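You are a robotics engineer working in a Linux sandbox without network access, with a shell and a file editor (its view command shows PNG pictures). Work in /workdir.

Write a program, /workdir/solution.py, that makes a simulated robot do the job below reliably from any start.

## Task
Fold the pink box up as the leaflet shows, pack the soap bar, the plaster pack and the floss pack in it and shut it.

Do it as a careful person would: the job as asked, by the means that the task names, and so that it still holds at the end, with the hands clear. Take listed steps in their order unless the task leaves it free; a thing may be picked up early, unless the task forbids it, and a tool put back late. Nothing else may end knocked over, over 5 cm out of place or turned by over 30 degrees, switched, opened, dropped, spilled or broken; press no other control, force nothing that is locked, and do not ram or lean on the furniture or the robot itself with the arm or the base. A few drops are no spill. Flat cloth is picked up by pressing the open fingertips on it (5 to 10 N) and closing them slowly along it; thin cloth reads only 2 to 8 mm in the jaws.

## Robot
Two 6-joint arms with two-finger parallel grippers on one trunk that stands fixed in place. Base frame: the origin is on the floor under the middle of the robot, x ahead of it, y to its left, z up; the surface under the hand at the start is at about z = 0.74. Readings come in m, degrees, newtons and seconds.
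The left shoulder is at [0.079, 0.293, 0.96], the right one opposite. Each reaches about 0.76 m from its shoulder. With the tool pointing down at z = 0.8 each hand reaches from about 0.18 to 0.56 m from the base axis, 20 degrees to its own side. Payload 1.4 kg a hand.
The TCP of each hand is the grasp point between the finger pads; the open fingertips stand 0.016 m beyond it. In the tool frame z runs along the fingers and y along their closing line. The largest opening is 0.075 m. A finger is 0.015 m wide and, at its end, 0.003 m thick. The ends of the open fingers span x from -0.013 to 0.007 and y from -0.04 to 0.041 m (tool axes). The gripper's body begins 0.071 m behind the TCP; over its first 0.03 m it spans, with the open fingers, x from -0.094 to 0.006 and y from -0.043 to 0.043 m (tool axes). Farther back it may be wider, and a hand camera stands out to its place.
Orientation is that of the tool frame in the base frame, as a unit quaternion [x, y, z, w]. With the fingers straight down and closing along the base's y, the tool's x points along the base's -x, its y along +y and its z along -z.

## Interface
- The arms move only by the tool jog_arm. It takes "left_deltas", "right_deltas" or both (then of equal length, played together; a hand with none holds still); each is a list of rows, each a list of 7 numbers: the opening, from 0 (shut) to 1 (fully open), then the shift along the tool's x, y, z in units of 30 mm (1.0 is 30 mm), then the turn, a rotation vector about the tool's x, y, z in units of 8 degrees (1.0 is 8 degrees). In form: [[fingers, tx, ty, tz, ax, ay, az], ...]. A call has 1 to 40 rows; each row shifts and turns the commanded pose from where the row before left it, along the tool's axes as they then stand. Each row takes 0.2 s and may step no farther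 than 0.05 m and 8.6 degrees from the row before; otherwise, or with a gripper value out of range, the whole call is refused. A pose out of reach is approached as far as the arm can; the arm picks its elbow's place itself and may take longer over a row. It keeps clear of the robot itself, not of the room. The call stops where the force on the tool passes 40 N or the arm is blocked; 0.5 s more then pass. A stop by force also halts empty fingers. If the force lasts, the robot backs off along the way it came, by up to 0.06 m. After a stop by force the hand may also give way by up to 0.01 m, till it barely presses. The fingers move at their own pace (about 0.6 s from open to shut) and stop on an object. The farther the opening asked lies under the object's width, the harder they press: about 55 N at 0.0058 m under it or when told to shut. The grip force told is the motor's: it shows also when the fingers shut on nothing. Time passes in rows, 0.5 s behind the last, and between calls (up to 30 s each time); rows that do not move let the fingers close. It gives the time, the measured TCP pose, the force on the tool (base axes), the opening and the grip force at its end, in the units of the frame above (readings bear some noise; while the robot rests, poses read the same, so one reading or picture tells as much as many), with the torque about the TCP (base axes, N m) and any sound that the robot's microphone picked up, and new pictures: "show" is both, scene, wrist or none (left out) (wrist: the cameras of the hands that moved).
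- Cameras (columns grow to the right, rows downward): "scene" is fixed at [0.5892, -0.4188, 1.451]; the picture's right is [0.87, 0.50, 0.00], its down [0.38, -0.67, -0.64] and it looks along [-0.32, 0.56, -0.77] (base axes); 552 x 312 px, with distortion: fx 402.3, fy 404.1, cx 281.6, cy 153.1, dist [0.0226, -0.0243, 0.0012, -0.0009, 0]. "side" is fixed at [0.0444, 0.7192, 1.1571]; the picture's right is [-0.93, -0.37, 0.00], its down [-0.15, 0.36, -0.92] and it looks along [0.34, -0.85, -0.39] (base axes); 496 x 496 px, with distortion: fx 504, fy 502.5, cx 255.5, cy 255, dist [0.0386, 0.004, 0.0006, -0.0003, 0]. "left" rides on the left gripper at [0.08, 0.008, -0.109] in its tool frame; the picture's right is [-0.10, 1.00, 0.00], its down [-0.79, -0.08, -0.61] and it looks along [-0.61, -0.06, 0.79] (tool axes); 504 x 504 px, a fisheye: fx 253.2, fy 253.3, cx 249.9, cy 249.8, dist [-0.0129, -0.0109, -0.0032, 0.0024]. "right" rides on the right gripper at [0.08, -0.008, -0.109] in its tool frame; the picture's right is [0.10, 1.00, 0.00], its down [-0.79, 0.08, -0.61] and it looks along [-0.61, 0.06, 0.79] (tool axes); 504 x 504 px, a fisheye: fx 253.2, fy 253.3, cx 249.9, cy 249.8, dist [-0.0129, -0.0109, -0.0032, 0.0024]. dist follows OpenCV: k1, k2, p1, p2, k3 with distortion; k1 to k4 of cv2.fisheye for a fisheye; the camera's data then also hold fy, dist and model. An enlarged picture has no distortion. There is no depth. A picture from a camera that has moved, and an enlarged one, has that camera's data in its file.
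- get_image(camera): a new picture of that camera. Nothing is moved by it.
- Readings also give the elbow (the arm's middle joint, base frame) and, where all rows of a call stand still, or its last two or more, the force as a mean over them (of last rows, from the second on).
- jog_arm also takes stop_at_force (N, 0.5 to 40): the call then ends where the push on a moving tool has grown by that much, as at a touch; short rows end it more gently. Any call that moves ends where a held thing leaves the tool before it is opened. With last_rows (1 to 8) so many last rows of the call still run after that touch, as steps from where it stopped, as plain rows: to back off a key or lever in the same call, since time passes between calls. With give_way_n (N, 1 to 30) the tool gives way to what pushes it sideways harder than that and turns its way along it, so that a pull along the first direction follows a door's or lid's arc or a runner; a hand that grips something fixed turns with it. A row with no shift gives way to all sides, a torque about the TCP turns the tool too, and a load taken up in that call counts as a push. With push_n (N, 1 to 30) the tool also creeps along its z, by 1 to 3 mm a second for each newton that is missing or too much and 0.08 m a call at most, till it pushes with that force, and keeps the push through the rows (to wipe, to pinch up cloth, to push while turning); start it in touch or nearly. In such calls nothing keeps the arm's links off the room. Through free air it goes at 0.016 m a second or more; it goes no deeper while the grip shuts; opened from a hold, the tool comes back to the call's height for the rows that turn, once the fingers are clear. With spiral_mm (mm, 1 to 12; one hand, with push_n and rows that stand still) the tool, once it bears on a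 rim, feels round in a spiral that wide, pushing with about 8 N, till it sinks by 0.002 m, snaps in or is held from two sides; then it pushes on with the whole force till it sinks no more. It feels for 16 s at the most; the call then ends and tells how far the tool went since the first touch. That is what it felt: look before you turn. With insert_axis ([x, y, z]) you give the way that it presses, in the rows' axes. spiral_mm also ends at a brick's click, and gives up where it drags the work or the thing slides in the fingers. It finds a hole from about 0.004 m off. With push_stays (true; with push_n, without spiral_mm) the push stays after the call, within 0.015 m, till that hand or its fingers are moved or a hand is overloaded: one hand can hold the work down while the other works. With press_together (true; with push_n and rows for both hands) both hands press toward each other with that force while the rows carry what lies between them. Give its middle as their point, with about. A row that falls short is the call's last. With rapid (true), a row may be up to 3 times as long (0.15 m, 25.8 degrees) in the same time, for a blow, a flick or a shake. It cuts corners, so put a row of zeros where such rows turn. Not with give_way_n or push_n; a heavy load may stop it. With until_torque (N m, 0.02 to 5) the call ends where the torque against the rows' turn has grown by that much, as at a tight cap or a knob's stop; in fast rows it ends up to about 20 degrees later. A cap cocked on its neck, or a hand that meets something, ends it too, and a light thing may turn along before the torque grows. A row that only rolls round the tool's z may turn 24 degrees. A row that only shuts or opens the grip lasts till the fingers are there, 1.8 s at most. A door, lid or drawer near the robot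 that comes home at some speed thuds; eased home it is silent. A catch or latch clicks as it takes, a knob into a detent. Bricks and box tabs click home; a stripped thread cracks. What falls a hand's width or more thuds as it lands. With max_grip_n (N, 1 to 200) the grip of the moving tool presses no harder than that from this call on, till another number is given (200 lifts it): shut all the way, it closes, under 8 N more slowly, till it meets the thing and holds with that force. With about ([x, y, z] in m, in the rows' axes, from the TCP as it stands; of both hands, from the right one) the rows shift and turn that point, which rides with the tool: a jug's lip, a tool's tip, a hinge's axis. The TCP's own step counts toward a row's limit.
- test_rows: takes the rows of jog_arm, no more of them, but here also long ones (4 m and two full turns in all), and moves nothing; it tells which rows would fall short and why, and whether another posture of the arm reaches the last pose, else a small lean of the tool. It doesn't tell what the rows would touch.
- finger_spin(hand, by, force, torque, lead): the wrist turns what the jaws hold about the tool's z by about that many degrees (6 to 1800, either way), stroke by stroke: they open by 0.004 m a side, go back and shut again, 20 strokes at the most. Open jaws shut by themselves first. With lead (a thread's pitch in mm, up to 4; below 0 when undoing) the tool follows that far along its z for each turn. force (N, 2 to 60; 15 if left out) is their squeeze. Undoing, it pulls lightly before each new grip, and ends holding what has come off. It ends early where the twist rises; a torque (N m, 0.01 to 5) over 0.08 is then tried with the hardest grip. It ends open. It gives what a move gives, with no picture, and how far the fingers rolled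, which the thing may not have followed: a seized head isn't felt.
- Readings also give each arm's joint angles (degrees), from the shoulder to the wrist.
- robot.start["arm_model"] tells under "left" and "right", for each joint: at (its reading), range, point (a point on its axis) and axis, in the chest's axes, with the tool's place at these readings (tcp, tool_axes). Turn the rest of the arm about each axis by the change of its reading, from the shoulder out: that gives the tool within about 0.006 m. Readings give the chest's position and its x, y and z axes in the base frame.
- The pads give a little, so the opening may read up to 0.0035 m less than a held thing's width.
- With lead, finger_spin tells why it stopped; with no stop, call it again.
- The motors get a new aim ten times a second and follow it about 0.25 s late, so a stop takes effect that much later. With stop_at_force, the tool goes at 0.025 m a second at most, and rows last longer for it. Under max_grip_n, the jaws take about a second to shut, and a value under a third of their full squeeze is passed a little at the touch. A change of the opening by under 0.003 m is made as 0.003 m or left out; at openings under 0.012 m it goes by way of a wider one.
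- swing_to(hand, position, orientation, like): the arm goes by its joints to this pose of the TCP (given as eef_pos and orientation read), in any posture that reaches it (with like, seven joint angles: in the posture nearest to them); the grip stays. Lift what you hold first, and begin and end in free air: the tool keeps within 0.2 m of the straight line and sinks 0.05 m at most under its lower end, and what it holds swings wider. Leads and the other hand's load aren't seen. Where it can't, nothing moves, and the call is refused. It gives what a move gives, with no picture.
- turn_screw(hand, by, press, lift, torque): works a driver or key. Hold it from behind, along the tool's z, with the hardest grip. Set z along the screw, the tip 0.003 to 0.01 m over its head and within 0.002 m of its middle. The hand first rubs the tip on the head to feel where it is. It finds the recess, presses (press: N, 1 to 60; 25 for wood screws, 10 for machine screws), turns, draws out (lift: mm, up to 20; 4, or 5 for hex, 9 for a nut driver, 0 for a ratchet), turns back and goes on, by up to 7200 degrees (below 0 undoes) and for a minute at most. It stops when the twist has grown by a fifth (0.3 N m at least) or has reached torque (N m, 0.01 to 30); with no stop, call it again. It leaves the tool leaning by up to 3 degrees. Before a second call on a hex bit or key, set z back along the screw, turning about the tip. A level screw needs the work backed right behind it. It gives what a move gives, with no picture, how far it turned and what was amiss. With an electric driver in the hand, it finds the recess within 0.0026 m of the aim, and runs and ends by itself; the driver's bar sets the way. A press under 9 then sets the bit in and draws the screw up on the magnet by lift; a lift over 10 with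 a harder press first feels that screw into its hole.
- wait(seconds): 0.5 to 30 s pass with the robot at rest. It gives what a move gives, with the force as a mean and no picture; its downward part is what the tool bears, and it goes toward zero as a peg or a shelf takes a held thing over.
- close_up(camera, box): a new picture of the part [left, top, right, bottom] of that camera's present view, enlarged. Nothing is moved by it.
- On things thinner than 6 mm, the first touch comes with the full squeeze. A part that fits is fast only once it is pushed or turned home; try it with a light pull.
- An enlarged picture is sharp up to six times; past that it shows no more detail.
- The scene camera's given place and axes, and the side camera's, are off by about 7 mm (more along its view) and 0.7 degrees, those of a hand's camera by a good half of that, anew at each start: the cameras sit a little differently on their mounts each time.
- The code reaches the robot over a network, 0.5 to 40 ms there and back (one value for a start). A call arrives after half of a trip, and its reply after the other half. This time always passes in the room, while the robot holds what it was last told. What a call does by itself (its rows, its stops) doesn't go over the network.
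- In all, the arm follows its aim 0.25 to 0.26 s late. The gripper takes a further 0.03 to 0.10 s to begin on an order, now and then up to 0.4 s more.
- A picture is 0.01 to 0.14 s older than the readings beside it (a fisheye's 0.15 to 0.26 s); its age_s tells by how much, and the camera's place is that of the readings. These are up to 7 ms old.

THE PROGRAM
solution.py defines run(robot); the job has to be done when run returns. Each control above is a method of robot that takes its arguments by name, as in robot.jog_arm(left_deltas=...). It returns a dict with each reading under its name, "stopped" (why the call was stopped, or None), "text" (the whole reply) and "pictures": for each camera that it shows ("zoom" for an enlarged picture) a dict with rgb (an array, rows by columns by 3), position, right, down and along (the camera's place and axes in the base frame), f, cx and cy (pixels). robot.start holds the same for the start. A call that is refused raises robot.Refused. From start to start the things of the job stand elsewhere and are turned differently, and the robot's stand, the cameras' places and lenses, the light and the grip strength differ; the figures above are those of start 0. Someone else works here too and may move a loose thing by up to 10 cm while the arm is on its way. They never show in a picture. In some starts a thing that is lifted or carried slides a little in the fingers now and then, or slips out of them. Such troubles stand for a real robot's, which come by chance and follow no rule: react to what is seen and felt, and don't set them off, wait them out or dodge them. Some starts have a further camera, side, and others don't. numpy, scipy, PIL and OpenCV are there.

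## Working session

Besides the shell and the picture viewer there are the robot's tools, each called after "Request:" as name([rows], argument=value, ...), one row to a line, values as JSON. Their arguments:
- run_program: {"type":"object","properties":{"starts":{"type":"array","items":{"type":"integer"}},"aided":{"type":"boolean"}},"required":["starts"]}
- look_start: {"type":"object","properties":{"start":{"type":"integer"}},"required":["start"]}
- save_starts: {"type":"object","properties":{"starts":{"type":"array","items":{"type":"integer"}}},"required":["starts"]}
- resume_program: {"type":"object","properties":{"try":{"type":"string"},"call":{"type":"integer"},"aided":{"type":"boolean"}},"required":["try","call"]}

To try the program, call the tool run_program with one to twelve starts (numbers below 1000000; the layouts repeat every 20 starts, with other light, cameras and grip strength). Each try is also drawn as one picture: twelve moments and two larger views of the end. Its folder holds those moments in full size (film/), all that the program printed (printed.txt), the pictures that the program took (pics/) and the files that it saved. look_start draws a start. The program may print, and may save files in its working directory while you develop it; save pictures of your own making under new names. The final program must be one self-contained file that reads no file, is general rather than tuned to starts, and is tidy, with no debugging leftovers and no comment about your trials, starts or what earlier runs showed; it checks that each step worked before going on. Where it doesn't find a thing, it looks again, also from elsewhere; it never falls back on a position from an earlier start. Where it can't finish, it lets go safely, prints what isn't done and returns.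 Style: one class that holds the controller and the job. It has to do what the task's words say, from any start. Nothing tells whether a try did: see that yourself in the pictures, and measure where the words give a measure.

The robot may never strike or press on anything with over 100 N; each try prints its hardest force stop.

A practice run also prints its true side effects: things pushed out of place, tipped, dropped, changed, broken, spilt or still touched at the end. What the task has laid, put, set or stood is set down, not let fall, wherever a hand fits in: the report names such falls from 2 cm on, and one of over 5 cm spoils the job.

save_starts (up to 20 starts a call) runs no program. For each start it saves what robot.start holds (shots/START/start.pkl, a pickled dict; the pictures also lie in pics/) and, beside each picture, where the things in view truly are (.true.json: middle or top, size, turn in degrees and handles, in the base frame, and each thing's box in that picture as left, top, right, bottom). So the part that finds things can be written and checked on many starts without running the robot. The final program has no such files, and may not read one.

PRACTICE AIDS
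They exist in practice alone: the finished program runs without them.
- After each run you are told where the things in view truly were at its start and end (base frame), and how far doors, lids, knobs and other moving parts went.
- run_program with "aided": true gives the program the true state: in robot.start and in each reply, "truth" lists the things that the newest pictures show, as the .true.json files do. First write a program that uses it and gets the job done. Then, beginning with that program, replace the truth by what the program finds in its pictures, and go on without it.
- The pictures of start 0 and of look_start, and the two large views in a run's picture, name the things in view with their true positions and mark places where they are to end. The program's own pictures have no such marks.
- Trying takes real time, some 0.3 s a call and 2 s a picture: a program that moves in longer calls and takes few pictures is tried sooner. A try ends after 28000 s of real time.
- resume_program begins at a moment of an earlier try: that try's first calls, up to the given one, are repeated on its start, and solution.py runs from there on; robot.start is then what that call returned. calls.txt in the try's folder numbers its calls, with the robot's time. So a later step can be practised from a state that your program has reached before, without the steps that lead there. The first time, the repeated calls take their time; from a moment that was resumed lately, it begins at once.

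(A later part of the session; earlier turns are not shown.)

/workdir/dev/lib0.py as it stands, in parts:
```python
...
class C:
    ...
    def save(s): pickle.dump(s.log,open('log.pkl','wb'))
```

Request:
run_program(starts=[169,170,171,172,174,175,176,177,178,179])

```text
start 169: the program ran to its end; ended at 1174 s after 722 calls; force stops 1, the hardest at 40 N; side effects: none; picture: runs/090_start169/film.png
truly, at the start (base frame, m): pink box middle [0.413, -0.05, 0.741], turned 0.0 degrees; soap bar middle [0.602, 0.194, 0.75], turned -98.0 degrees; pink box inside top [0.413, -0.048, 0.743], turned 0.0 degrees; plaster pack middle [0.596, 0.064, 0.749], turned -96.0 degrees; floss pack middle [0.607, -0.034, 0.749], turned -93.0 degrees; pink box lid middle [0.413, 0.157, 0.741], turned to 0.0 degrees (shut 90.0, open 0.0); pink box lid flap middle [0.412, 0.254, 0.741], turned to 0.0 degrees (shut 90.0, open 0.0); pink box left lid wing middle [0.312, 0.16, 0.741], turned to 0.0 degrees (shut 90.0, open 0.0); thread guard middle [0.337, -0.473, 0.762], turned 0.0 degrees; pink box right lid wing middle [0.513, 0.161, 0.741], turned to 0.0 degrees (shut 90.0, open 0.0); thread guard middle [0.337, -0.387, 0.762], turned 0.0 degrees; pink box back wall middle [0.413, 0.056, 0.741], turned to -0.0 degrees (shut 90.0, open 0.0); pink box left back ear middle [0.302, 0.056, 0.741], turned to 0.0 degrees (shut 90.0, open 0.0); guard board middle [0.38, -0.43, 0.752], turned -90.0 degrees; thread guard middle [0.423, -0.473, 0.756], turned 0.0 degrees; pink box right back ear middle [0.524, 0.056, 0.741], turned to 0.0 degrees (shut 90.0, open 0.0)
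truly, at the end (base frame, m): pink box middle [0.356, -0.05, 0.741], turned 4.0 degrees; soap bar middle [0.347, -0.008, 0.753], turned 4.0 degrees; pink box inside top [0.356, -0.048, 0.743], turned 4.0 degrees; plaster pack middle [0.322, -0.077, 0.752], turned 3.0 degrees; floss pack middle [0.394, -0.074, 0.752], turned -175.0 degrees; thread guard middle [0.337, -0.387, 0.762], turned 0.0 degrees; thread guard middle [0.337, -0.473, 0.762], turned 0.0 degrees; guard board middle [0.38, -0.43, 0.752], turned -90.0 degrees; thread guard middle [0.423, -0.387, 0.756], turned 0.0 degrees; thread guard middle [0.423, -0.473, 0.756], turned 0.0 degrees; pink box wall top middle [0.362, -0.128, 0.791], turned to 79.7 degrees (shut 90.0, open 0.0); spare wheel middle [0.54, -0.37, 0.752], turned 0.0 degrees; pink box front wall middle [0.362, -0.131, 0.766], turned to 89.5 degrees (shut 90.0, open 0.0); pink box inner wall middle [0.362, -0.124, 0.768], turned to 99.3 degrees (shut 90.0, open 0.0); spare wheel middle [0.54, -0.495, 0.752], turned 0.0 degrees; pink box lid flap middle [0.361, -0.12, 0.764], turned to 84.9 degrees (shut 90.0, open 0.0)
truly, parts that move: pink box lid turns from 90 (shut) to 0 (open) degrees: 0 at the start, -7.1 to 94.8 on the way, 94.8 at the end; pink box lid flap turns from 90 (shut) to 0 (open) degrees: 0 at the start, -12.9 to 108 on the way, 84.9 at the end; pink box left lid wing turns from 90 (shut) to 0 (open) degrees: 0 at the start, 0 to 155 on the way, 90.7 at the end; pink box right lid wing turns from 90 (shut) to 0 (open) degrees: 0 at the start, 0 to 156.6 on the way, 91.6 at the end; pink box back wall turns from 90 (shut) to 0 (open) degrees: -0 at the start, -1.6 to 90.7 on the way, 87.6 at the end; pink box left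 back ear turns from 90 (shut) to 0 (open) degrees: 0 at the start, -5.6 to 165.4 on the way, 89.8 at the end; pink box right back ear turns from 90 (shut) to 0 (open) degrees: 0 at the start, -1.7 to 165.4 on the way, 89.6 at the end; pink box inner wall turns from 90 (shut) to 0 (open) degrees: 0 at the start, 0 to 126 on the way, 99.3 at the end
The box is folded, packed and shut.

start 170: the program ran to its end; ended at 1108 s after 695 calls; force stops 0; side effects: none; picture: runs/090_start170/film.png
truly, at the start (base frame, m): pink box middle [0.356, -0.039, 0.741], turned 28.0 degrees; soap bar middle [0.549, 0.044, 0.75], turned -102.0 degrees; pink box inside top [0.356, -0.038, 0.743], turned 28.0 degrees; plaster pack middle [0.561, -0.1, 0.749], turned -90.0 degrees; floss pack middle [0.492, -0.272, 0.749], turned 1.0 degrees; pink box back wall middle [0.306, 0.054, 0.741], turned to -0.0 degrees (shut 90.0, open 0.0); pink box left back ear middle [0.209, 0.002, 0.741], turned to 0.0 degrees (shut 90.0, open 0.0); pink box lid middle [0.259, 0.144, 0.741], turned to -0.0 degrees (shut 90.0, open 0.0); pink box left lid wing middle [0.168, 0.099, 0.741], turned to 0.0 degrees (shut 90.0, open 0.0); pink box left front ear middle [0.309, -0.186, 0.741], turned to -0.0 degrees (shut 90.0, open 0.0); pink box left side middle [0.258, -0.092, 0.741], turned to 0.0 degrees (shut 90.0, open 0.0); pink box right back ear middle [0.405, 0.106, 0.741], turned to 0.0 degrees (shut 90.0, open 0.0); pink box wall top middle [0.419, -0.158, 0.741], turned to -0.0 degrees (shut 90.0, open 0.0); pink box inner wall middle [0.432, -0.182, 0.741], turned to -0.0 degrees (shut 90.0, open 0.0); pink box front wall middle [0.406, -0.133, 0.741], turned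 to -0.0 degrees (shut 90.0, open 0.0); pink box right lid wing middle [0.346, 0.194, 0.741], turned to 0.0 degrees (shut 90.0, open 0.0)
truly, at the end (base frame, m): pink box middle [0.362, -0.036, 0.741], turned 5.0 degrees; soap bar middle [0.355, 0.004, 0.753], turned 5.0 degrees; pink box inside top [0.362, -0.034, 0.743], turned 5.0 degrees; plaster pack middle [0.33, -0.067, 0.752], turned -177.0 degrees; floss pack middle [0.404, -0.059, 0.752], turned 5.0 degrees; thread guard middle [0.287, -0.537, 0.762], turned 0.0 degrees; thread guard middle [0.373, -0.537, 0.756], turned 0.0 degrees; teal t-shirt middle [0.445, 0.513, 0.762], its own corners (two of the hem, then the upper outer ends) [[0.389, 0.467, 0.756], [0.392, 0.499, 0.741], [0.448, 0.484, 0.741], [0.391, 0.616, 0.741]], the middle of its top edge [0.479, 0.528, 0.744], 23% lying open; guard board middle [0.33, -0.58, 0.752], turned -90.0 degrees; thread guard middle [0.287, -0.623, 0.762], turned 0.0 degrees; spare wheel middle [0.49, -0.52, 0.752], turned 0.0 degrees; thread guard middle [0.373, -0.623, 0.756], turned 0.0 degrees; pink box wall top middle [0.369, -0.114, 0.791], turned to 78.5 degrees (shut 90.0, open 0.0); pink box left front ear middle [0.312, -0.119, 0.766], turned to 89.6 degrees (shut 90.0, open 0.0); pink box front wall middle [0.369, -0.118, 0.766], turned to 89.5 degrees (shut 90.0, open 0.0); pink box inner wall middle [0.369, -0.111, 0.768], turned to 100.5 degrees (shut 90.0, open 0.0)
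truly, parts that move: pink box back wall turns from 90 (shut) to 0 (open) degrees: -0 at the start, -1.7 to 90.6 on the way, 88.2 at the end; pink box left back ear turns from 90 (shut) to 0 (open) degrees: 0 at the start, -5.5 to 161.4 on the way, 90.7 at the end; pink box lid turns from 90 (shut) to 0 (open) degrees: -0 at the start, -6 to 94.2 on the way, 94.2 at the end; pink box left lid wing turns from 90 (shut) to 0 (open) degrees: 0 at the start, 0 to 154.5 on the way, 90.1 at the end; pink box left front ear turns from 90 (shut) to 0 (open) degrees: -0 at the start, -5.5 to 163.8 on the way, 89.6 at the end; pink box left side turns from 90 (shut) to 0 (open) degrees: 0 at the start, 0 to 137.2 on the way, 89.6 at the end; pink box right back ear turns from 90 (shut) to 0 (open) degrees: 0 at the start, -1.3 to 163.3 on the way, 89.5 at the end; pink box wall top turns from 90 (shut) to 0 (open) degrees: -0 at the start, -0.5 to 80.4 on the way, 78.5 at the end
The box is folded, packed and shut.

start 171: the program ran to its end; ended at 1176 s after 702 calls; force stops 0; side effects: none; picture: runs/090_start171/film.png
truly, at the start (base frame, m): pink box middle [0.471, 0.019, 0.741], turned 14.0 degrees; soap bar middle [0.65, 0.125, 0.75], turned -75.0 degrees; pink box inside top [0.471, 0.021, 0.743], turned 14.0 degrees; plaster pack middle [0.661, -0.05, 0.749], turned -90.0 degrees; floss pack middle [0.617, -0.254, 0.749], turned 51.0 degrees; pink box left back ear middle [0.338, 0.095, 0.741], turned to 0.0 degrees (shut 90.0, open 0.0); pink box left front ear middle [0.389, -0.112, 0.741], turned to -0.0 degrees (shut 90.0, open 0.0); pink box left lid wing middle [0.322, 0.199, 0.741], turned to 0.0 degrees (shut 90.0,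 open 0.0); pink box left side middle [0.363, -0.008, 0.741], turned to 0.0 degrees (shut 90.0, open 0.0); pink box back wall middle [0.445, 0.122, 0.741], turned to -0.0 degrees (shut 90.0, open 0.0); pink box lid middle [0.421, 0.22, 0.741], turned to 0.0 degrees (shut 90.0, open 0.0); pink box front wall middle [0.497, -0.084, 0.741], turned to -0.0 degrees (shut 90.0, open 0.0); pink box wall top middle [0.504, -0.111, 0.741], turned to -0.0 degrees (shut 90.0, open 0.0); pink box inner wall middle [0.51, -0.138, 0.741], turned to 0.0 degrees (shut 90.0, open 0.0); pink box lid flap middle [0.398, 0.314, 0.741], turned to 0.0 degrees (shut 90.0, open 0.0); pink box right back ear middle [0.553, 0.148, 0.741], turned to 0.0 degrees (shut 90.0, open 0.0)
truly, at the end (base frame, m): pink box middle [0.405, -0.045, 0.741], turned 11.0 degrees; soap bar middle [0.397, -0.003, 0.753], turned 13.0 degrees; pink box inside top [0.405, -0.044, 0.743], turned 11.0 degrees; plaster pack middle [0.372, -0.082, 0.752], turned -169.0 degrees; floss pack middle [0.443, -0.067, 0.752], turned 100.0 degrees; thread guard middle [0.387, -0.487, 0.762], turned 0.0 degrees; thread guard middle [0.387, -0.573, 0.762], turned 0.0 degrees; thread guard middle [0.473, -0.487, 0.756], turned 0.0 degrees; guard board middle [0.43, -0.53, 0.752], turned -90.0 degrees; thread guard middle [0.473, -0.573, 0.756], turned 0.0 degrees; pink box left front ear middle [0.364, -0.133, 0.766], turned to 89.6 degrees (shut 90.0, open 0.0); pink box wall top middle [0.42, -0.122, 0.791], turned to 80.6 degrees (shut 90.0, open 0.0); pink box front wall middle [0.421, -0.126, 0.766], turned to 89.5 degrees (shut 90.0, open 0.0); pink box inner wall middle [0.42, -0.119, 0.767], turned to 98.5 degrees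 (shut 90.0, open 0.0); pink box lid flap middle [0.419, -0.114, 0.764], turned to 84.9 degrees (shut 90.0, open 0.0); teal t-shirt middle [0.545, 0.563, 0.762], its own corners (two of the hem, then the upper outer ends) [[0.489, 0.517, 0.756], [0.492, 0.549, 0.741], [0.548, 0.534, 0.741], [0.491, 0.666, 0.741]], the middle of its top edge [0.579, 0.578, 0.744], 23% lying open
truly, parts that move: pink box left back ear turns from 90 (shut) to 0 (open) degrees: 0 at the start, -3.4 to 162.9 on the way, 89.8 at the end; pink box left front ear turns from 90 (shut) to 0 (open) degrees: -0 at the start, -3.4 to 164.3 on the way, 89.6 at the end; pink box left lid wing turns from 90 (shut) to 0 (open) degrees: 0 at the start, 0 to 154.9 on the way, 90.4 at the end; pink box left side turns from 90 (shut) to 0 (open) degrees: 0 at the start, 0 to 136.2 on the way, 89.7 at the end; pink box back wall turns from 90 (shut) to 0 (open) degrees: -0 at the start, -1.6 to 90.6 on the way, 87.6 at the end; pink box lid turns from 90 (shut) to 0 (open) degrees: 0 at the start, -7.1 to 94.9 on the way, 94.9 at the end; pink box front wall turns from 90 (shut) to 0 (open) degrees: -0 at the start, -0.1 to 90.6 on the way, 89.5 at the end; pink box wall top turns from 90 (shut) to 0 (open) degrees: -0 at the start, -0.3 to 81.3 on the way, 80.6 at the end
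The box is folded, packed and shut.

start 172: the program ran to its end; ended at 1053 s after 676 calls; force stops 0; side effects: none; picture: runs/090_start172/film.png
truly, at the start (base frame, m): pink box middle [0.296, -0.041, 0.741], turned -4.0 degrees; soap bar middle [0.505, 0.155, 0.75], turned -89.0 degrees; pink box inside top [0.296, -0.039, 0.743], turned -4.0 degrees; plaster pack middle [0.479, 0.058, 0.749], turned -95.0 degrees; floss pack middle [0.494, -0.128, 0.749], turned -88.0 degrees; pink box back wall middle [0.304, 0.065, 0.741], turned to -0.0 degrees (shut 90.0, open 0.0); pink box lid middle [0.311, 0.166, 0.741], turned to 0.0 degrees (shut 90.0, open 0.0); pink box right back ear middle [0.415, 0.057, 0.741], turned to 0.0 degrees (shut 90.0, open 0.0); pink box right lid wing middle [0.412, 0.162, 0.741], turned to 0.0 degrees (shut 90.0, open 0.0); pink box left back ear middle [0.193, 0.073, 0.741], turned to 0.0 degrees (shut 90.0, open 0.0); pink box left lid wing middle [0.211, 0.176, 0.741], turned to 0.0 degrees (shut 90.0, open 0.0); pink box front wall middle [0.289, -0.147, 0.741], turned to -0.0 degrees (shut 90.0, open 0.0); pink box wall top middle [0.287, -0.175, 0.741], turned to -0.0 degrees (shut 90.0, open 0.0); pink box inner wall middle [0.285, -0.202, 0.741], turned to 0.0 degrees (shut 90.0, open 0.0); pink box lid flap middle [0.318, 0.262, 0.741], turned to 0.0 degrees (shut 90.0, open 0.0); pink box right side middle [0.407, -0.049, 0.741], turned to 0.0 degrees (shut 90.0, open 0.0)
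truly, at the end (base frame, m): pink box middle [0.344, -0.046, 0.741], turned 0.0 degrees; soap bar middle [0.339, -0.005, 0.753], turned -2.0 degrees; pink box inside top [0.344, -0.045, 0.743], turned 0.0 degrees; plaster pack middle [0.308, -0.07, 0.752], turned -1.0 degrees; floss pack middle [0.381, -0.075, 0.752], turned -179.0 degrees; thread guard middle [0.323, -0.437, 0.756], turned 0.0 degrees; thread guard middle [0.237, -0.437, 0.762], turned 0.0 degrees; guard board middle [0.28, -0.48, 0.752], turned -90.0 degrees; thread guard middle [0.323, -0.523, 0.756], turned 0.0 degrees; thread guard middle [0.237, -0.523, 0.762], turned 0.0 degrees; spare wheel middle [0.44, -0.42, 0.752], turned 0.0 degrees; spare wheel middle [0.44, -0.545, 0.752], turned 0.0 degrees; teal t-shirt middle [0.395, 0.613, 0.762], its own corners (two of the hem, then the upper outer ends) [[0.339, 0.567, 0.756], [0.342, 0.599, 0.741], [0.398, 0.584, 0.741], [0.341, 0.716, 0.741]], the middle of its top edge [0.429, 0.628, 0.744], 23% lying open; pink box wall top middle [0.344, -0.125, 0.791], turned to 81.7 degrees (shut 90.0, open 0.0); pink box left front ear middle [0.286, -0.125, 0.766], turned to 89.6 degrees (shut 90.0, open 0.0); pink box front wall middle [0.344, -0.128, 0.766], turned to 89.5 degrees (shut 90.0, open 0.0)
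truly, parts that move: pink box back wall turns from 90 (shut) to 0 (open) degrees: -0 at the start, -1.6 to 90.6 on the way, 87.6 at the end; pink box lid turns from 90 (shut) to 0 (open) degrees: 0 at the start, -6 to 94.9 on the way, 94.9 at the end; pink box right back ear turns from 90 (shut) to 0 (open) degrees: 0 at the start, -1.8 to 164.7 on the way, 89.5 at the end; pink box right lid wing turns from 90 (shut) to 0 (open) degrees: 0 at the start, 0 to 156.7 on the way, 91.4 at the end; pink box left back ear turns from 90 (shut) to 0 (open) degrees: 0 at the start, -4.4 to 163.3 on the way, 89.7 at the end; pink box left lid wing turns from 90 (shut) to 0 (open) degrees: 0 at the start, 0 to 154.8 on the way, 90.4 at the end; pink box front wall turns from 90 (shut) to 0 (open) degrees: -0 at the start, -0.1 to 90.6 on the way, 89.5 at the end; pink box wall top turns from 90 (shut) to 0 (open) degrees: -0 at the start, -0.3 to 82.4 on the way, 81.7 at the end
Mishap: the box is not where it was.
The box is folded, packed and shut.

start 174: the program ran to its end; ended at 1057 s after 666 calls; force stops 1, the hardest at 40 N; side effects: none; picture: runs/090_start174/film.png
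truly, at the start (base frame, m): pink box middle [0.302, -0.099, 0.741], turned -3.0 degrees; soap bar middle [0.496, 0.018, 0.75], turned -110.0 degrees; pink box inside top [0.302, -0.097, 0.743], turned -3.0 degrees; plaster pack middle [0.5, -0.128, 0.749], turned -101.0 degrees; floss pack middle [0.496, -0.24, 0.749], turned -105.0 degrees; pink box back wall middle [0.309, 0.008, 0.741], turned to -0.0 degrees (shut 90.0, open 0.0); pink box lid middle [0.315, 0.108, 0.741], turned to 0.0 degrees (shut 90.0, open 0.0); pink box left back ear middle [0.198, 0.014, 0.741], turned to 0.0 degrees (shut 90.0, open 0.0); pink box left lid wing middle [0.214, 0.118, 0.741], turned to 0.0 degrees (shut 90.0, open 0.0); pink box wall top middle [0.294, -0.232, 0.741], turned to -0.0 degrees (shut 90.0, open 0.0); pink box front wall middle [0.296, -0.205, 0.741], turned to -0.0 degrees (shut 90.0, open 0.0); pink box inner wall middle [0.292, -0.26, 0.741], turned to 0.0 degrees (shut 90.0, open 0.0); pink box right front ear middle [0.406, -0.213, 0.741], turned to -0.0 degrees (shut 90.0, open 0.0); pink box right lid wing middle [0.416, 0.105, 0.741], turned to 0.0 degrees (shut 90.0, open 0.0); pink box right back ear middle [0.419, 0.0, 0.741], turned to 0.0 degrees (shut 90.0, open 0.0); pink box left side middle [0.191, -0.092, 0.741], turned to 0.0 degrees (shut 90.0, open 0.0)
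truly, at the end (base frame, m): pink box middle [0.337, -0.055, 0.741], turned 3.0 degrees; soap bar middle [0.33, -0.015, 0.753], turned 4.0 degrees; pink box inside top [0.337, -0.053, 0.743], turned 3.0 degrees; plaster pack middle [0.306, -0.087, 0.752], turned -177.0 degrees; floss pack middle [0.374, -0.08, 0.752], turned -176.0 degrees; thread guard middle [0.323, -0.537, 0.756], turned 0.0 degrees; teal t-shirt middle [0.395, 0.513, 0.762], its own corners (two of the hem, then the upper outer ends) [[0.339, 0.467, 0.756], [0.342, 0.499, 0.741], [0.398, 0.484, 0.741], [0.341, 0.616, 0.741]], the middle of its top edge [0.429, 0.528, 0.744], 23% lying open; thread guard middle [0.237, -0.537, 0.762], turned 0.0 degrees; spare wheel middle [0.44, -0.52, 0.752], turned 0.0 degrees; guard board middle [0.28, -0.58, 0.752], turned -90.0 degrees; thread guard middle [0.323, -0.623, 0.756], turned 0.0 degrees; thread guard middle [0.237, -0.623, 0.762], turned 0.0 degrees; pink box wall top middle [0.342, -0.133, 0.791], turned to 79.2 degrees (shut 90.0, open 0.0); pink box left front ear middle [0.285, -0.137, 0.766], turned to 89.6 degrees (shut 90.0, open 0.0); pink box front wall middle [0.342, -0.137, 0.766], turned to 89.5 degrees (shut 90.0, open 0.0); pink box inner wall middle [0.342, -0.13, 0.768], turned to 99.8 degrees (shut 90.0, open 0.0)
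truly, parts that move: pink box back wall turns from 90 (shut) to 0 (open) degrees: -0 at the start, -1.7 to 90.7 on the way, 87.6 at the end; pink box lid turns from 90 (shut) to 0 (open) degrees: 0 at the start, -3.8 to 94.9 on the way, 94.9 at the end; pink box left back ear turns from 90 (shut) to 0 (open) degrees: 0 at the start, -5.1 to 165.9 on the way, 89.8 at the end; pink box left lid wing turns from 90 (shut) to 0 (open) degrees: 0 at the start, 0 to 154.8 on the way, 90.5 at the end; pink box wall top turns from 90 (shut) to 0 (open) degrees: -0 at the start, -0.4 to 81 on the way, 79.2 at the end; pink box front wall turns from 90 (shut) to 0 (open) degrees: -0 at the start, -0.1 to 90.8 on the way, 89.5 at the end; pink box inner wall turns from 90 (shut) to 0 (open) degrees: 0 at the start, -0.1 to 126.1 on the way, 99.8 at the end; pink box right front ear turns from 90 (shut) to 0 (open) degrees: -0 at the start, -2.1 to 166.9 on the way, 89.6 at the end
The box is folded, packed and shut.

start 175: the program ran to its end; ended at 1195 s after 732 calls; force stops 0; side effects: none; picture: runs/090_start175/film.png
truly, at the start (base frame, m): pink box middle [0.427, -0.083, 0.741], turned 4.0 degrees; soap bar middle [0.649, 0.071, 0.75], turned -92.0 degrees; pink box inside top [0.427, -0.081, 0.743], turned 4.0 degrees; plaster pack middle [0.625, -0.111, 0.749], turned -117.0 degrees; floss pack middle [0.577, -0.261, 0.749], turned -77.0 degrees; pink box left lid wing middle [0.312, 0.12, 0.741], turned to 0.0 degrees (shut 90.0, open 0.0); pink box left front ear middle [0.324, -0.197, 0.741], turned to -0.0 degrees (shut 90.0, open 0.0); pink box left back ear middle [0.309, 0.015, 0.741], turned to 0.0 degrees (shut 90.0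, open 0.0); pink box lid middle [0.413, 0.124, 0.741], turned to 0.0 degrees (shut 90.0, open 0.0); pink box wall top middle [0.436, -0.216, 0.741], turned to -0.0 degrees (shut 90.0, open 0.0); pink box front wall middle [0.434, -0.189, 0.741], turned to -0.0 degrees (shut 90.0, open 0.0); pink box inner wall middle [0.438, -0.244, 0.741], turned to 0.0 degrees (shut 90.0, open 0.0); pink box left side middle [0.316, -0.09, 0.741], turned to 0.0 degrees (shut 90.0, open 0.0); pink box back wall middle [0.42, 0.023, 0.741], turned to -0.0 degrees (shut 90.0, open 0.0); pink box lid flap middle [0.406, 0.22, 0.741], turned to 0.0 degrees (shut 90.0, open 0.0); pink box right lid wing middle [0.513, 0.134, 0.741], turned to 0.0 degrees (shut 90.0, open 0.0)
truly, at the end (base frame, m): pink box middle [0.408, -0.038, 0.741], turned 12.0 degrees; soap bar middle [0.397, 0.003, 0.753], turned 12.0 degrees; pink box inside top [0.408, -0.036, 0.743], turned 12.0 degrees; plaster pack middle [0.377, -0.073, 0.752], turned -168.0 degrees; floss pack middle [0.449, -0.055, 0.752], turned 13.0 degrees; thread guard middle [0.387, -0.537, 0.762], turned 0.0 degrees; thread guard middle [0.473, -0.537, 0.756], turned 0.0 degrees; guard board middle [0.43, -0.58, 0.752], turned -90.0 degrees; thread guard middle [0.387, -0.623, 0.762], turned 0.0 degrees; pink box left front ear middle [0.368, -0.126, 0.766], turned to 89.6 degrees (shut 90.0, open 0.0); teal t-shirt middle [0.545, 0.513, 0.762], its own corners (two of the hem, then the upper outer ends) [[0.489, 0.467, 0.756], [0.492, 0.499, 0.741], [0.548, 0.484, 0.741], [0.491, 0.616, 0.741]], the middle of its top edge [0.579, 0.528, 0.744], 23% lying open; pink box wall top middle [0.424, -0.115, 0.791], turned to 87.4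 degrees (shut 90.0, open 0.0); pink box front wall middle [0.425, -0.118, 0.766], turned to 89.4 degrees (shut 90.0, open 0.0); pink box inner wall middle [0.424, -0.111, 0.767], turned to 91.7 degrees (shut 90.0, open 0.0); thread guard middle [0.473, -0.623, 0.756], turned 0.0 degrees; pink box lid flap middle [0.423, -0.106, 0.764], turned to 84.8 degrees (shut 90.0, open 0.0)
truly, parts that move: pink box left lid wing turns from 90 (shut) to 0 (open) degrees: 0 at the start, 0 to 154.7 on the way, 90.2 at the end; pink box left front ear turns from 90 (shut) to 0 (open) degrees: -0 at the start, -4.6 to 168.6 on the way, 89.6 at the end; pink box left back ear turns from 90 (shut) to 0 (open) degrees: 0 at the start, -4.5 to 162.9 on the way, 89.5 at the end; pink box lid turns from 90 (shut) to 0 (open) degrees: 0 at the start, -8 to 94.9 on the way, 94.9 at the end; pink box wall top turns from 90 (shut) to 0 (open) degrees: -0 at the start, -0.4 to 88.3 on the way, 87.4 at the end; pink box front wall turns from 90 (shut) to 0 (open) degrees: -0 at the start, -0.3 to 90.7 on the way, 89.4 at the end; pink box inner wall turns from 90 (shut) to 0 (open) degrees: 0 at the start, 0 to 126.6 on the way, 91.7 at the end; pink box left side turns from 90 (shut) to 0 (open) degrees: 0 at the start, 0 to 136.7 on the way, 89.7 at the end
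The box is folded, packed and shut.

start 176: the program ran to its end; ended at 1170 s after 743 calls; force stops 0; side effects: none; picture: runs/090_start176/film.png
truly, at the start (base frame, m): pink box middle [0.351, 0.019, 0.741], turned 18.0 degrees; soap bar middle [0.552, 0.071, 0.75], turned -108.0 degrees; pink box inside top [0.351, 0.021, 0.743], turned 18.0 degrees; plaster pack middle [0.556, -0.09, 0.749], turned -88.0 degrees; floss pack middle [0.468, -0.211, 0.749], turned -110.0 degrees; pink box left front ear middle [0.278, -0.117, 0.741], turned to -0.0 degrees (shut 90.0, open 0.0); pink box wall top middle [0.392, -0.108, 0.741], turned to -0.0 degrees (shut 90.0, open 0.0); pink box inner wall middle [0.401, -0.135, 0.741], turned to -0.0 degrees (shut 90.0, open 0.0); pink box front wall middle [0.384, -0.082, 0.741], turned to -0.0 degrees (shut 90.0, open 0.0); pink box left side middle [0.245, -0.015, 0.741], turned to 0.0 degrees (shut 90.0, open 0.0); pink box left back ear middle [0.213, 0.086, 0.741], turned to 0.0 degrees (shut 90.0, open 0.0); pink box back wall middle [0.319, 0.121, 0.741], turned to -0.0 degrees (shut 90.0, open 0.0); pink box left lid wing middle [0.191, 0.189, 0.741], turned to 0.0 degrees (shut 90.0, open 0.0); pink box lid middle [0.288, 0.217, 0.741], turned to -0.0 degrees (shut 90.0, open 0.0); pink box right front ear middle [0.49, -0.049, 0.741], turned to -0.0 degrees (shut 90.0, open 0.0); pink box right back ear middle [0.425, 0.154, 0.741], turned to 0.0 degrees (shut 90.0, open 0.0)
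truly, at the end (base frame, m): pink box middle [0.357, -0.047, 0.741], turned 3.0 degrees; soap bar middle [0.352, -0.006, 0.753], turned 3.0 degrees; pink box inside top [0.357, -0.045, 0.743], turned 3.0 degrees; plaster pack middle [0.324, -0.078, 0.752], turned -177.0 degrees; floss pack middle [0.396, -0.073, 0.752], turned -177.0 degrees; thread guard middle [0.287, -0.487, 0.762], turned 0.0 degrees; thread guard middle [0.373, -0.487, 0.756], turned 0.0 degrees; guard board middle [0.33, -0.53, 0.752], turned -90.0 degrees; thread guard middle [0.287, -0.573, 0.762], turned 0.0 degrees; thread guard middle [0.373, -0.573, 0.756], turned 0.0 degrees; spare wheel middle [0.49, -0.47, 0.752], turned 0.0 degrees; teal t-shirt middle [0.445, 0.563, 0.762], its own corners (two of the hem, then the upper outer ends) [[0.389, 0.517, 0.756], [0.392, 0.549, 0.741], [0.448, 0.534, 0.741], [0.391, 0.666, 0.741]], the middle of its top edge [0.479, 0.578, 0.744], 23% lying open; pink box wall top middle [0.361, -0.125, 0.791], turned to 80.5 degrees (shut 90.0, open 0.0); pink box left front ear middle [0.304, -0.128, 0.766], turned to 89.6 degrees (shut 90.0, open 0.0); pink box front wall middle [0.362, -0.128, 0.766], turned to 89.5 degrees (shut 90.0, open 0.0); pink box inner wall middle [0.361, -0.121, 0.767], turned to 98.6 degrees (shut 90.0, open 0.0)
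truly, parts that move: pink box left front ear turns from 90 (shut) to 0 (open) degrees: -0 at the start, -6 to 162.9 on the way, 89.6 at the end; pink box wall top turns from 90 (shut) to 0 (open) degrees: -0 at the start, -0.3 to 81 on the way, 80.5 at the end; pink box inner wall turns from 90 (shut) to 0 (open) degrees: -0 at the start, -0.1 to 124.8 on the way, 98.6 at the end; pink box front wall turns from 90 (shut) to 0 (open) degrees: -0 at the start, -0.1 to 90.6 on the way, 89.5 at the end; pink box left side turns from 90 (shut) to 0 (open) degrees: 0 at the start, 0 to 137.5 on the way, 89.7 at the end; pink box left back ear turns from 90 (shut) to 0 (open) degrees: 0 at the start, -6 to 163.2 on the way, 89.8 at the end; pink box back wall turns from 90 (shut) to 0 (open) degrees: -0 at the start, -1.7 to 90.7 on the way, 87.6 at the end; pink box left lid wing turns from 90 (shut) to 0 (open) degrees: 0 at the start, 0 to 154.4 on the way, 90.1 at the end
The box is folded, packed and shut.

start 177: the program ran to its end; ended at 1056 s after 675 calls; force stops 1, the hardest at 40 N; side effects: none; picture: runs/090_start177/film.png
truly, at the start (base frame, m): pink box middle [0.322, -0.004, 0.741], turned 10.0 degrees; soap bar middle [0.502, 0.074, 0.75], turned -99.0 degrees; pink box inside top [0.322, -0.002, 0.743], turned 10.0 degrees; plaster pack middle [0.51, -0.026, 0.749], turned -94.0 degrees; floss pack middle [0.47, -0.231, 0.749], turned -68.0 degrees; pink box back wall middle [0.304, 0.101, 0.741], turned to -0.0 degrees (shut 90.0, open 0.0); pink box wall top middle [0.345, -0.136, 0.741], turned to -0.0 degrees (shut 90.0, open 0.0); pink box front wall middle [0.34, -0.109, 0.741], turned to -0.0 degrees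 (shut 90.0, open 0.0); pink box inner wall middle [0.349, -0.163, 0.741], turned to 0.0 degrees (shut 90.0, open 0.0); pink box left front ear middle [0.231, -0.129, 0.741], turned to -0.0 degrees (shut 90.0, open 0.0); pink box lid middle [0.287, 0.2, 0.741], turned to 0.0 degrees (shut 90.0, open 0.0); pink box right back ear middle [0.413, 0.119, 0.741], turned to 0.0 degrees (shut 90.0, open 0.0); pink box right lid wing middle [0.386, 0.221, 0.741], turned to 0.0 degrees (shut 90.0, open 0.0); pink box left back ear middle [0.195, 0.081, 0.741], turned to 0.0 degrees (shut 90.0, open 0.0); pink box left lid wing middle [0.187, 0.186, 0.741], turned to 0.0 degrees (shut 90.0, open 0.0); pink box right front ear middle [0.45, -0.091, 0.741], turned to -0.0 degrees (shut 90.0, open 0.0)
truly, at the end (base frame, m): pink box middle [0.348, -0.042, 0.741], turned 3.0 degrees; soap bar middle [0.341, 0.0, 0.753], turned 3.0 degrees; pink box inside top [0.348, -0.04, 0.743], turned 3.0 degrees; plaster pack middle [0.315, -0.073, 0.752], turned -177.0 degrees; floss pack middle [0.388, -0.069, 0.752], turned 3.0 degrees; thread guard middle [0.323, -0.487, 0.756], turned 0.0 degrees; thread guard middle [0.237, -0.487, 0.762], turned 0.0 degrees; guard board middle [0.28, -0.53, 0.752], turned -90.0 degrees; spare wheel middle [0.44, -0.47, 0.752], turned 0.0 degrees; thread guard middle [0.323, -0.573, 0.756], turned 0.0 degrees; thread guard middle [0.237, -0.573, 0.762], turned 0.0 degrees; teal t-shirt middle [0.395, 0.563, 0.762], its own corners (two of the hem, then the upper outer ends) [[0.339, 0.517, 0.756], [0.342, 0.549, 0.741], [0.398, 0.534, 0.741], [0.341, 0.666, 0.741]], the middle of its top edge [0.429, 0.578, 0.744], 23% lying open; pink box wall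 top middle [0.353, -0.12, 0.791], turned to 81.0 degrees (shut 90.0, open 0.0); pink box left front ear middle [0.295, -0.123, 0.766], turned to 89.6 degrees (shut 90.0, open 0.0); spare wheel middle [0.44, -0.595, 0.752], turned 0.0 degrees; pink box front wall middle [0.353, -0.123, 0.766], turned to 89.5 degrees (shut 90.0, open 0.0)
truly, parts that move: pink box back wall turns from 90 (shut) to 0 (open) degrees: -0 at the start, -1.6 to 90.7 on the way, 87.6 at the end; pink box wall top turns from 90 (shut) to 0 (open) degrees: -0 at the start, -0.4 to 81.6 on the way, 81 at the end; pink box front wall turns from 90 (shut) to 0 (open) degrees: -0 at the start, -0.3 to 90.8 on the way, 89.5 at the end; pink box inner wall turns from 90 (shut) to 0 (open) degrees: 0 at the start, 0 to 127.4 on the way, 98.1 at the end; pink box left front ear turns from 90 (shut) to 0 (open) degrees: -0 at the start, -5.6 to 165.9 on the way, 89.6 at the end; pink box lid turns from 90 (shut) to 0 (open) degrees: 0 at the start, -3.9 to 94.9 on the way, 94.9 at the end; pink box right back ear turns from 90 (shut) to 0 (open) degrees: 0 at the start, -2.2 to 165.9 on the way, 89.5 at the end; pink box right lid wing turns from 90 (shut) to 0 (open) degrees: 0 at the start, -0.5 to 156.2 on the way, 91.1 at the end
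The box is folded, packed and shut.

start 178: the program ran to its end; ended at 1037 s after 644 calls; force stops 0; side effects: none; picture: runs/090_start178/film.png
truly, at the start (base frame, m): pink box middle [0.352, 0.038, 0.741], turned 6.0 degrees; soap bar middle [0.553, 0.132, 0.75], turned -90.0 degrees; pink box inside top [0.352, 0.039, 0.743], turned 6.0 degrees; plaster pack middle [0.556, 0.004, 0.749], turned -99.0 degrees; floss pack middle [0.537, -0.106, 0.749], turned -109.0 degrees; pink box back wall middle [0.341, 0.143, 0.741], turned to -0.0 degrees (shut 90.0, open 0.0); pink box wall top middle [0.366, -0.096, 0.741], turned to -0.0 degrees (shut 90.0, open 0.0); pink box inner wall middle [0.368, -0.123, 0.741], turned to 0.0 degrees (shut 90.0, open 0.0); pink box front wall middle [0.363, -0.068, 0.741], turned to -0.0 degrees (shut 90.0, open 0.0); pink box left front ear middle [0.252, -0.081, 0.741], turned to -0.0 degrees (shut 90.0, open 0.0); pink box lid middle [0.33, 0.244, 0.741], turned to 0.0 degrees (shut 90.0, open 0.0); pink box right back ear middle [0.451, 0.154, 0.741], turned to 0.0 degrees (shut 90.0, open 0.0); pink box right lid wing middle [0.43, 0.257, 0.741], turned to 0.0 degrees (shut 90.0, open 0.0); pink box left back ear middle [0.23, 0.131, 0.741], turned to 0.0 degrees (shut 90.0, open 0.0); pink box left lid wing middle [0.23, 0.237, 0.741], turned to 0.0 degrees (shut 90.0, open 0.0); pink box left side middle [0.241, 0.026, 0.741], turned to 0.0 degrees (shut 90.0, open 0.0)
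truly, at the end (base frame, m): pink box middle [0.362, -0.039, 0.741], turned 7.0 degrees; soap bar middle [0.354, 0.002, 0.753], turned 7.0 degrees; pink box inside top [0.362, -0.038, 0.743], turned 7.0 degrees; plaster pack middle [0.333, -0.072, 0.752], turned -175.0 degrees; floss pack middle [0.402, -0.064, 0.752], turned -173.0 degrees; thread guard middle [0.287, -0.437, 0.762], turned 0.0 degrees; thread guard middle [0.373, -0.437, 0.756], turned 0.0 degrees; guard board middle [0.33, -0.48, 0.752], turned -90.0 degrees; thread guard middle [0.287, -0.523, 0.762], turned 0.0 degrees; thread guard middle [0.373, -0.523, 0.756], turned 0.0 degrees; spare wheel middle [0.49, -0.42, 0.752], turned 0.0 degrees; spare wheel middle [0.49, -0.545, 0.752], turned 0.0 degrees; pink box wall top middle [0.371, -0.117, 0.791], turned to 82.7 degrees (shut 90.0, open 0.0); pink box left front ear middle [0.314, -0.124, 0.766], turned to 89.6 degrees (shut 90.0, open 0.0); teal t-shirt middle [0.445, 0.613, 0.762], its own corners (two of the hem, then the upper outer ends) [[0.389, 0.567, 0.756], [0.392, 0.599, 0.741], [0.448, 0.584, 0.741], [0.391, 0.716, 0.741]], the middle of its top edge [0.479, 0.628, 0.744], 23% lying open; pink box front wall middle [0.372, -0.121, 0.766], turned to 89.5 degrees (shut 90.0, open 0.0)
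truly, parts that move: pink box back wall turns from 90 (shut) to 0 (open) degrees: -0 at the start, -1.6 to 90.7 on the way, 87.6 at the end; pink box wall top turns from 90 (shut) to 0 (open) degrees: -0 at the start, -0.4 to 85 on the way, 82.7 at the end; pink box inner wall turns from 90 (shut) to 0 (open) degrees: 0 at the start, -0.2 to 127.3 on the way, 96.4 at the end; pink box front wall turns from 90 (shut) to 0 (open) degrees: -0 at the start, -0.1 to 90.8 on the way, 89.5 at the end; pink box left front ear turns from 90 (shut) to 0 (open) degrees: -0 at the start, -4.8 to 167.4 on the way, 89.6 at the end; pink box lid turns from 90 (shut) to 0 (open) degrees: 0 at the start, -2.4 to 94.9 on the way, 94.9 at the end; pink box right back ear turns from 90 (shut) to 0 (open) degrees: 0 at the start, -1.8 to 165.7 on the way, 89.5 at the end; pink box right lid wing turns from 90 (shut) to 0 (open) degrees: 0 at the start, -0.2 to 156.5 on the way, 91.4 at the end
The box is folded, packed and shut.

start 179: the program ran to its end; ended at 1075 s after 683 calls; force stops 0; side effects: none; picture: runs/090_start179/film.png
truly, at the start (base frame, m): pink box middle [0.319, 0.059, 0.741], turned 11.0 degrees; soap bar middle [0.499, 0.205, 0.75], turned 111.0 degrees; pink box inside top [0.319, 0.061, 0.743], turned 11.0 degrees; plaster pack middle [0.512, 0.072, 0.749], turned -91.0 degrees; floss pack middle [0.508, -0.044, 0.749], turned -74.0 degrees; pink box wall top middle [0.344, -0.073, 0.741], turned to -0.0 degrees (shut 90.0, open 0.0); pink box inner wall middle [0.349, -0.1, 0.741], turned to 0.0 degrees (shut 90.0, open 0.0); pink box front wall middle [0.339, -0.045, 0.741], turned to -0.0 degrees (shut 90.0, open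 0.0); pink box left front ear middle [0.23, -0.067, 0.741], turned to -0.0 degrees (shut 90.0, open 0.0); pink box right front ear middle [0.448, -0.025, 0.741], turned to -0.0 degrees (shut 90.0, open 0.0); pink box left side middle [0.21, 0.038, 0.741], turned to 0.0 degrees (shut 90.0, open 0.0); pink box lid middle [0.28, 0.263, 0.741], turned to 0.0 degrees (shut 90.0, open 0.0); pink box right side middle [0.428, 0.08, 0.741], turned to 0.0 degrees (shut 90.0, open 0.0); pink box back wall middle [0.299, 0.164, 0.741], turned to -0.0 degrees (shut 90.0, open 0.0); pink box right lid wing middle [0.378, 0.285, 0.741], turned to 0.0 degrees (shut 90.0, open 0.0); pink box right back ear middle [0.408, 0.184, 0.741], turned to 0.0 degrees (shut 90.0, open 0.0)
truly, at the end (base frame, m): pink box middle [0.339, -0.037, 0.741], turned 6.0 degrees; soap bar middle [0.334, 0.004, 0.753], turned -173.0 degrees; pink box inside top [0.339, -0.036, 0.743], turned 6.0 degrees; plaster pack middle [0.307, -0.065, 0.752], turned 7.0 degrees; floss pack middle [0.379, -0.062, 0.752], turned -173.0 degrees; thread guard middle [0.323, -0.387, 0.756], turned 0.0 degrees; thread guard middle [0.237, -0.387, 0.762], turned 0.0 degrees; guard board middle [0.28, -0.43, 0.752], turned -90.0 degrees; thread guard middle [0.323, -0.473, 0.756], turned 0.0 degrees; thread guard middle [0.237, -0.473, 0.762], turned 0.0 degrees; spare wheel middle [0.44, -0.37, 0.752], turned 0.0 degrees; spare wheel middle [0.44, -0.495, 0.752], turned 0.0 degrees; pink box wall top middle [0.347, -0.115, 0.791], turned to 78.8 degrees (shut 90.0, open 0.0); pink box left front ear middle [0.29, -0.121, 0.766], turned to 89.6 degrees (shut 90.0, open 0.0); pink box front wall middle [0.348, -0.119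, 0.766], turned to 89.5 degrees (shut 90.0, open 0.0); pink box inner wall middle [0.347, -0.112, 0.768], turned to 100.2 degrees (shut 90.0, open 0.0)
truly, parts that move: pink box wall top turns from 90 (shut) to 0 (open) degrees: -0 at the start, -0.3 to 80.5 on the way, 78.8 at the end; pink box inner wall turns from 90 (shut) to 0 (open) degrees: 0 at the start, -0.1 to 126.6 on the way, 100.2 at the end; pink box front wall turns from 90 (shut) to 0 (open) degrees: -0 at the start, -0.1 to 90.7 on the way, 89.5 at the end; pink box left front ear turns from 90 (shut) to 0 (open) degrees: -0 at the start, -2.1 to 164.7 on the way, 89.6 at the end; pink box right front ear turns from 90 (shut) to 0 (open) degrees: -0 at the start, -2.4 to 166.8 on the way, 89.6 at the end; pink box left side turns from 90 (shut) to 0 (open) degrees: 0 at the start, 0 to 135.4 on the way, 89.7 at the end; pink box lid turns from 90 (shut) to 0 (open) degrees: 0 at the start, -0.8 to 94.9 on the way, 94.9 at the end; pink box right side turns from 90 (shut) to 0 (open) degrees: 0 at the start, 0 to 135.6 on the way, 91 at the end
The box is folded, packed and shut.
```

```bash
cd /workdir && cp solution.py final_090.py && ls runs/090_start170 runs/090_start170/film && python3 -c "
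from PIL import Image
im=Image.open('runs/090_start170/film.png');print(im.size)
import glob
for f in sorted(glob.glob('runs/090_start170/film/*'))[-3:]:print(f,Image.open(f).size)"; ls runs/090_start170/pics | tail -4
```

```text
runs/090_start170:
calls.txt
film
film.png
pics
printed.txt
solution.py

runs/090_start170/film:
00_0s.png
01_42s.png
02_79s.png
03_123s.png
04_178s.png
05_248s.png
06_394s.png
07_547s.png
08_711s.png
09_836s.png
10_977s.png
11_1108s.png
(1280, 1000)
runs/090_start170/film/09_836s.png (640, 400)
runs/090_start170/film/10_977s.png (640, 400)
runs/090_start170/film/11_1108s.png (640, 400)
710_right.json
710_right.png
749_right.json
749_right.png
```

View /workdir/runs/090_start170/film.png

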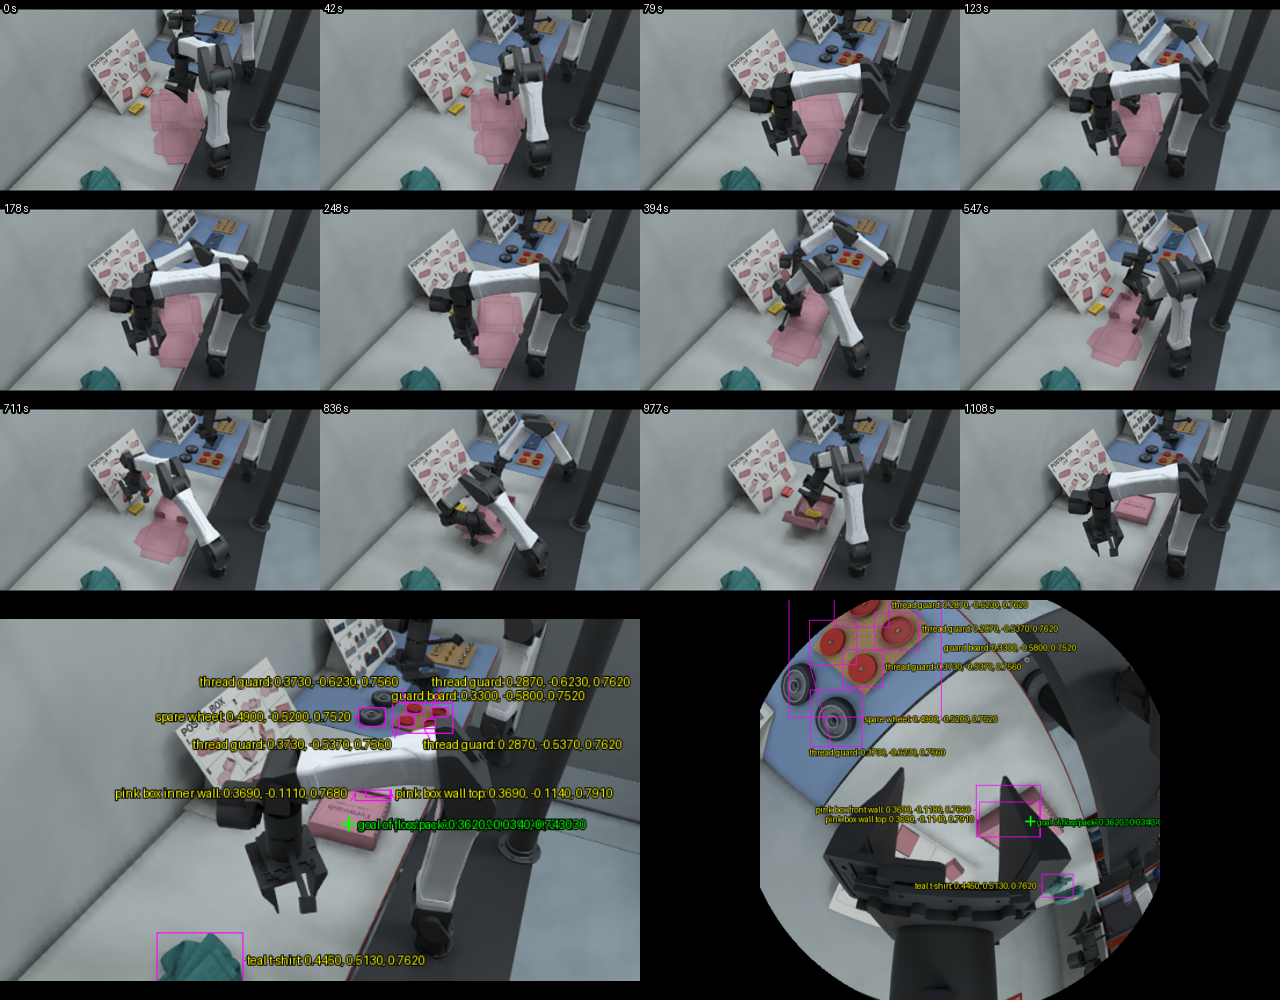

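```bash
cd /workdir && python3 - <<'EOF'
from PIL import Image, ImageDraw
import glob,os
N=[169,170,171,172,174,175,176,177,178,179]
M=Image.new('RGB',(5*360,2*300+2*240))
for i,n in enumerate(N):
    fs=sorted(glob.glob('runs/090_start%d/pics/*.png'%n),key=lambda f:int(os.path.basename(f).split('_')[0]))
    im=Image.open(fs[-1]).crop((72,20,432,320));ImageDraw.Draw(im).text((3,3),str(n),fill='yellow')
    M.paste(im,(i%5*360,i//5*540))
    f=sorted(glob.glob('runs/090_start%d/film/*'%n))[-1]
    M.paste(Image.open(f).resize((360,225)),(i%5*360,i//5*540+300))
M.save('pics/ends090.png')
EOF
for n in 169 170 171 172 174 175 176 177 178 179; do echo $n $(cat runs/090_start$n/printed.txt | tr '\n' ' ' | cut -c1-200); grep -n -i "force on the tool\|thud\|crack" runs/090_start$n/calls.txt | head -3 | cut -c1-200; done; tail -3 runs/090_start169/calls.txt
```

```text
169 The box is folded, packed and shut.
170 The box is folded, packed and shut.
171 The box is folded, packed and shut.
172 Mishap: the box is not where it was. The box is folded, packed and shut.
174 The box is folded, packed and shut.
175 The box is folded, packed and shut.
176 The box is folded, packed and shut.
177 The box is folded, packed and shut.
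178 The box is folded, packed and shut.
179 The box is folded, packed and shut.
720 1170.3 s wait
721 1170.4 s get_image
722 1173.8 s jog_arm
```

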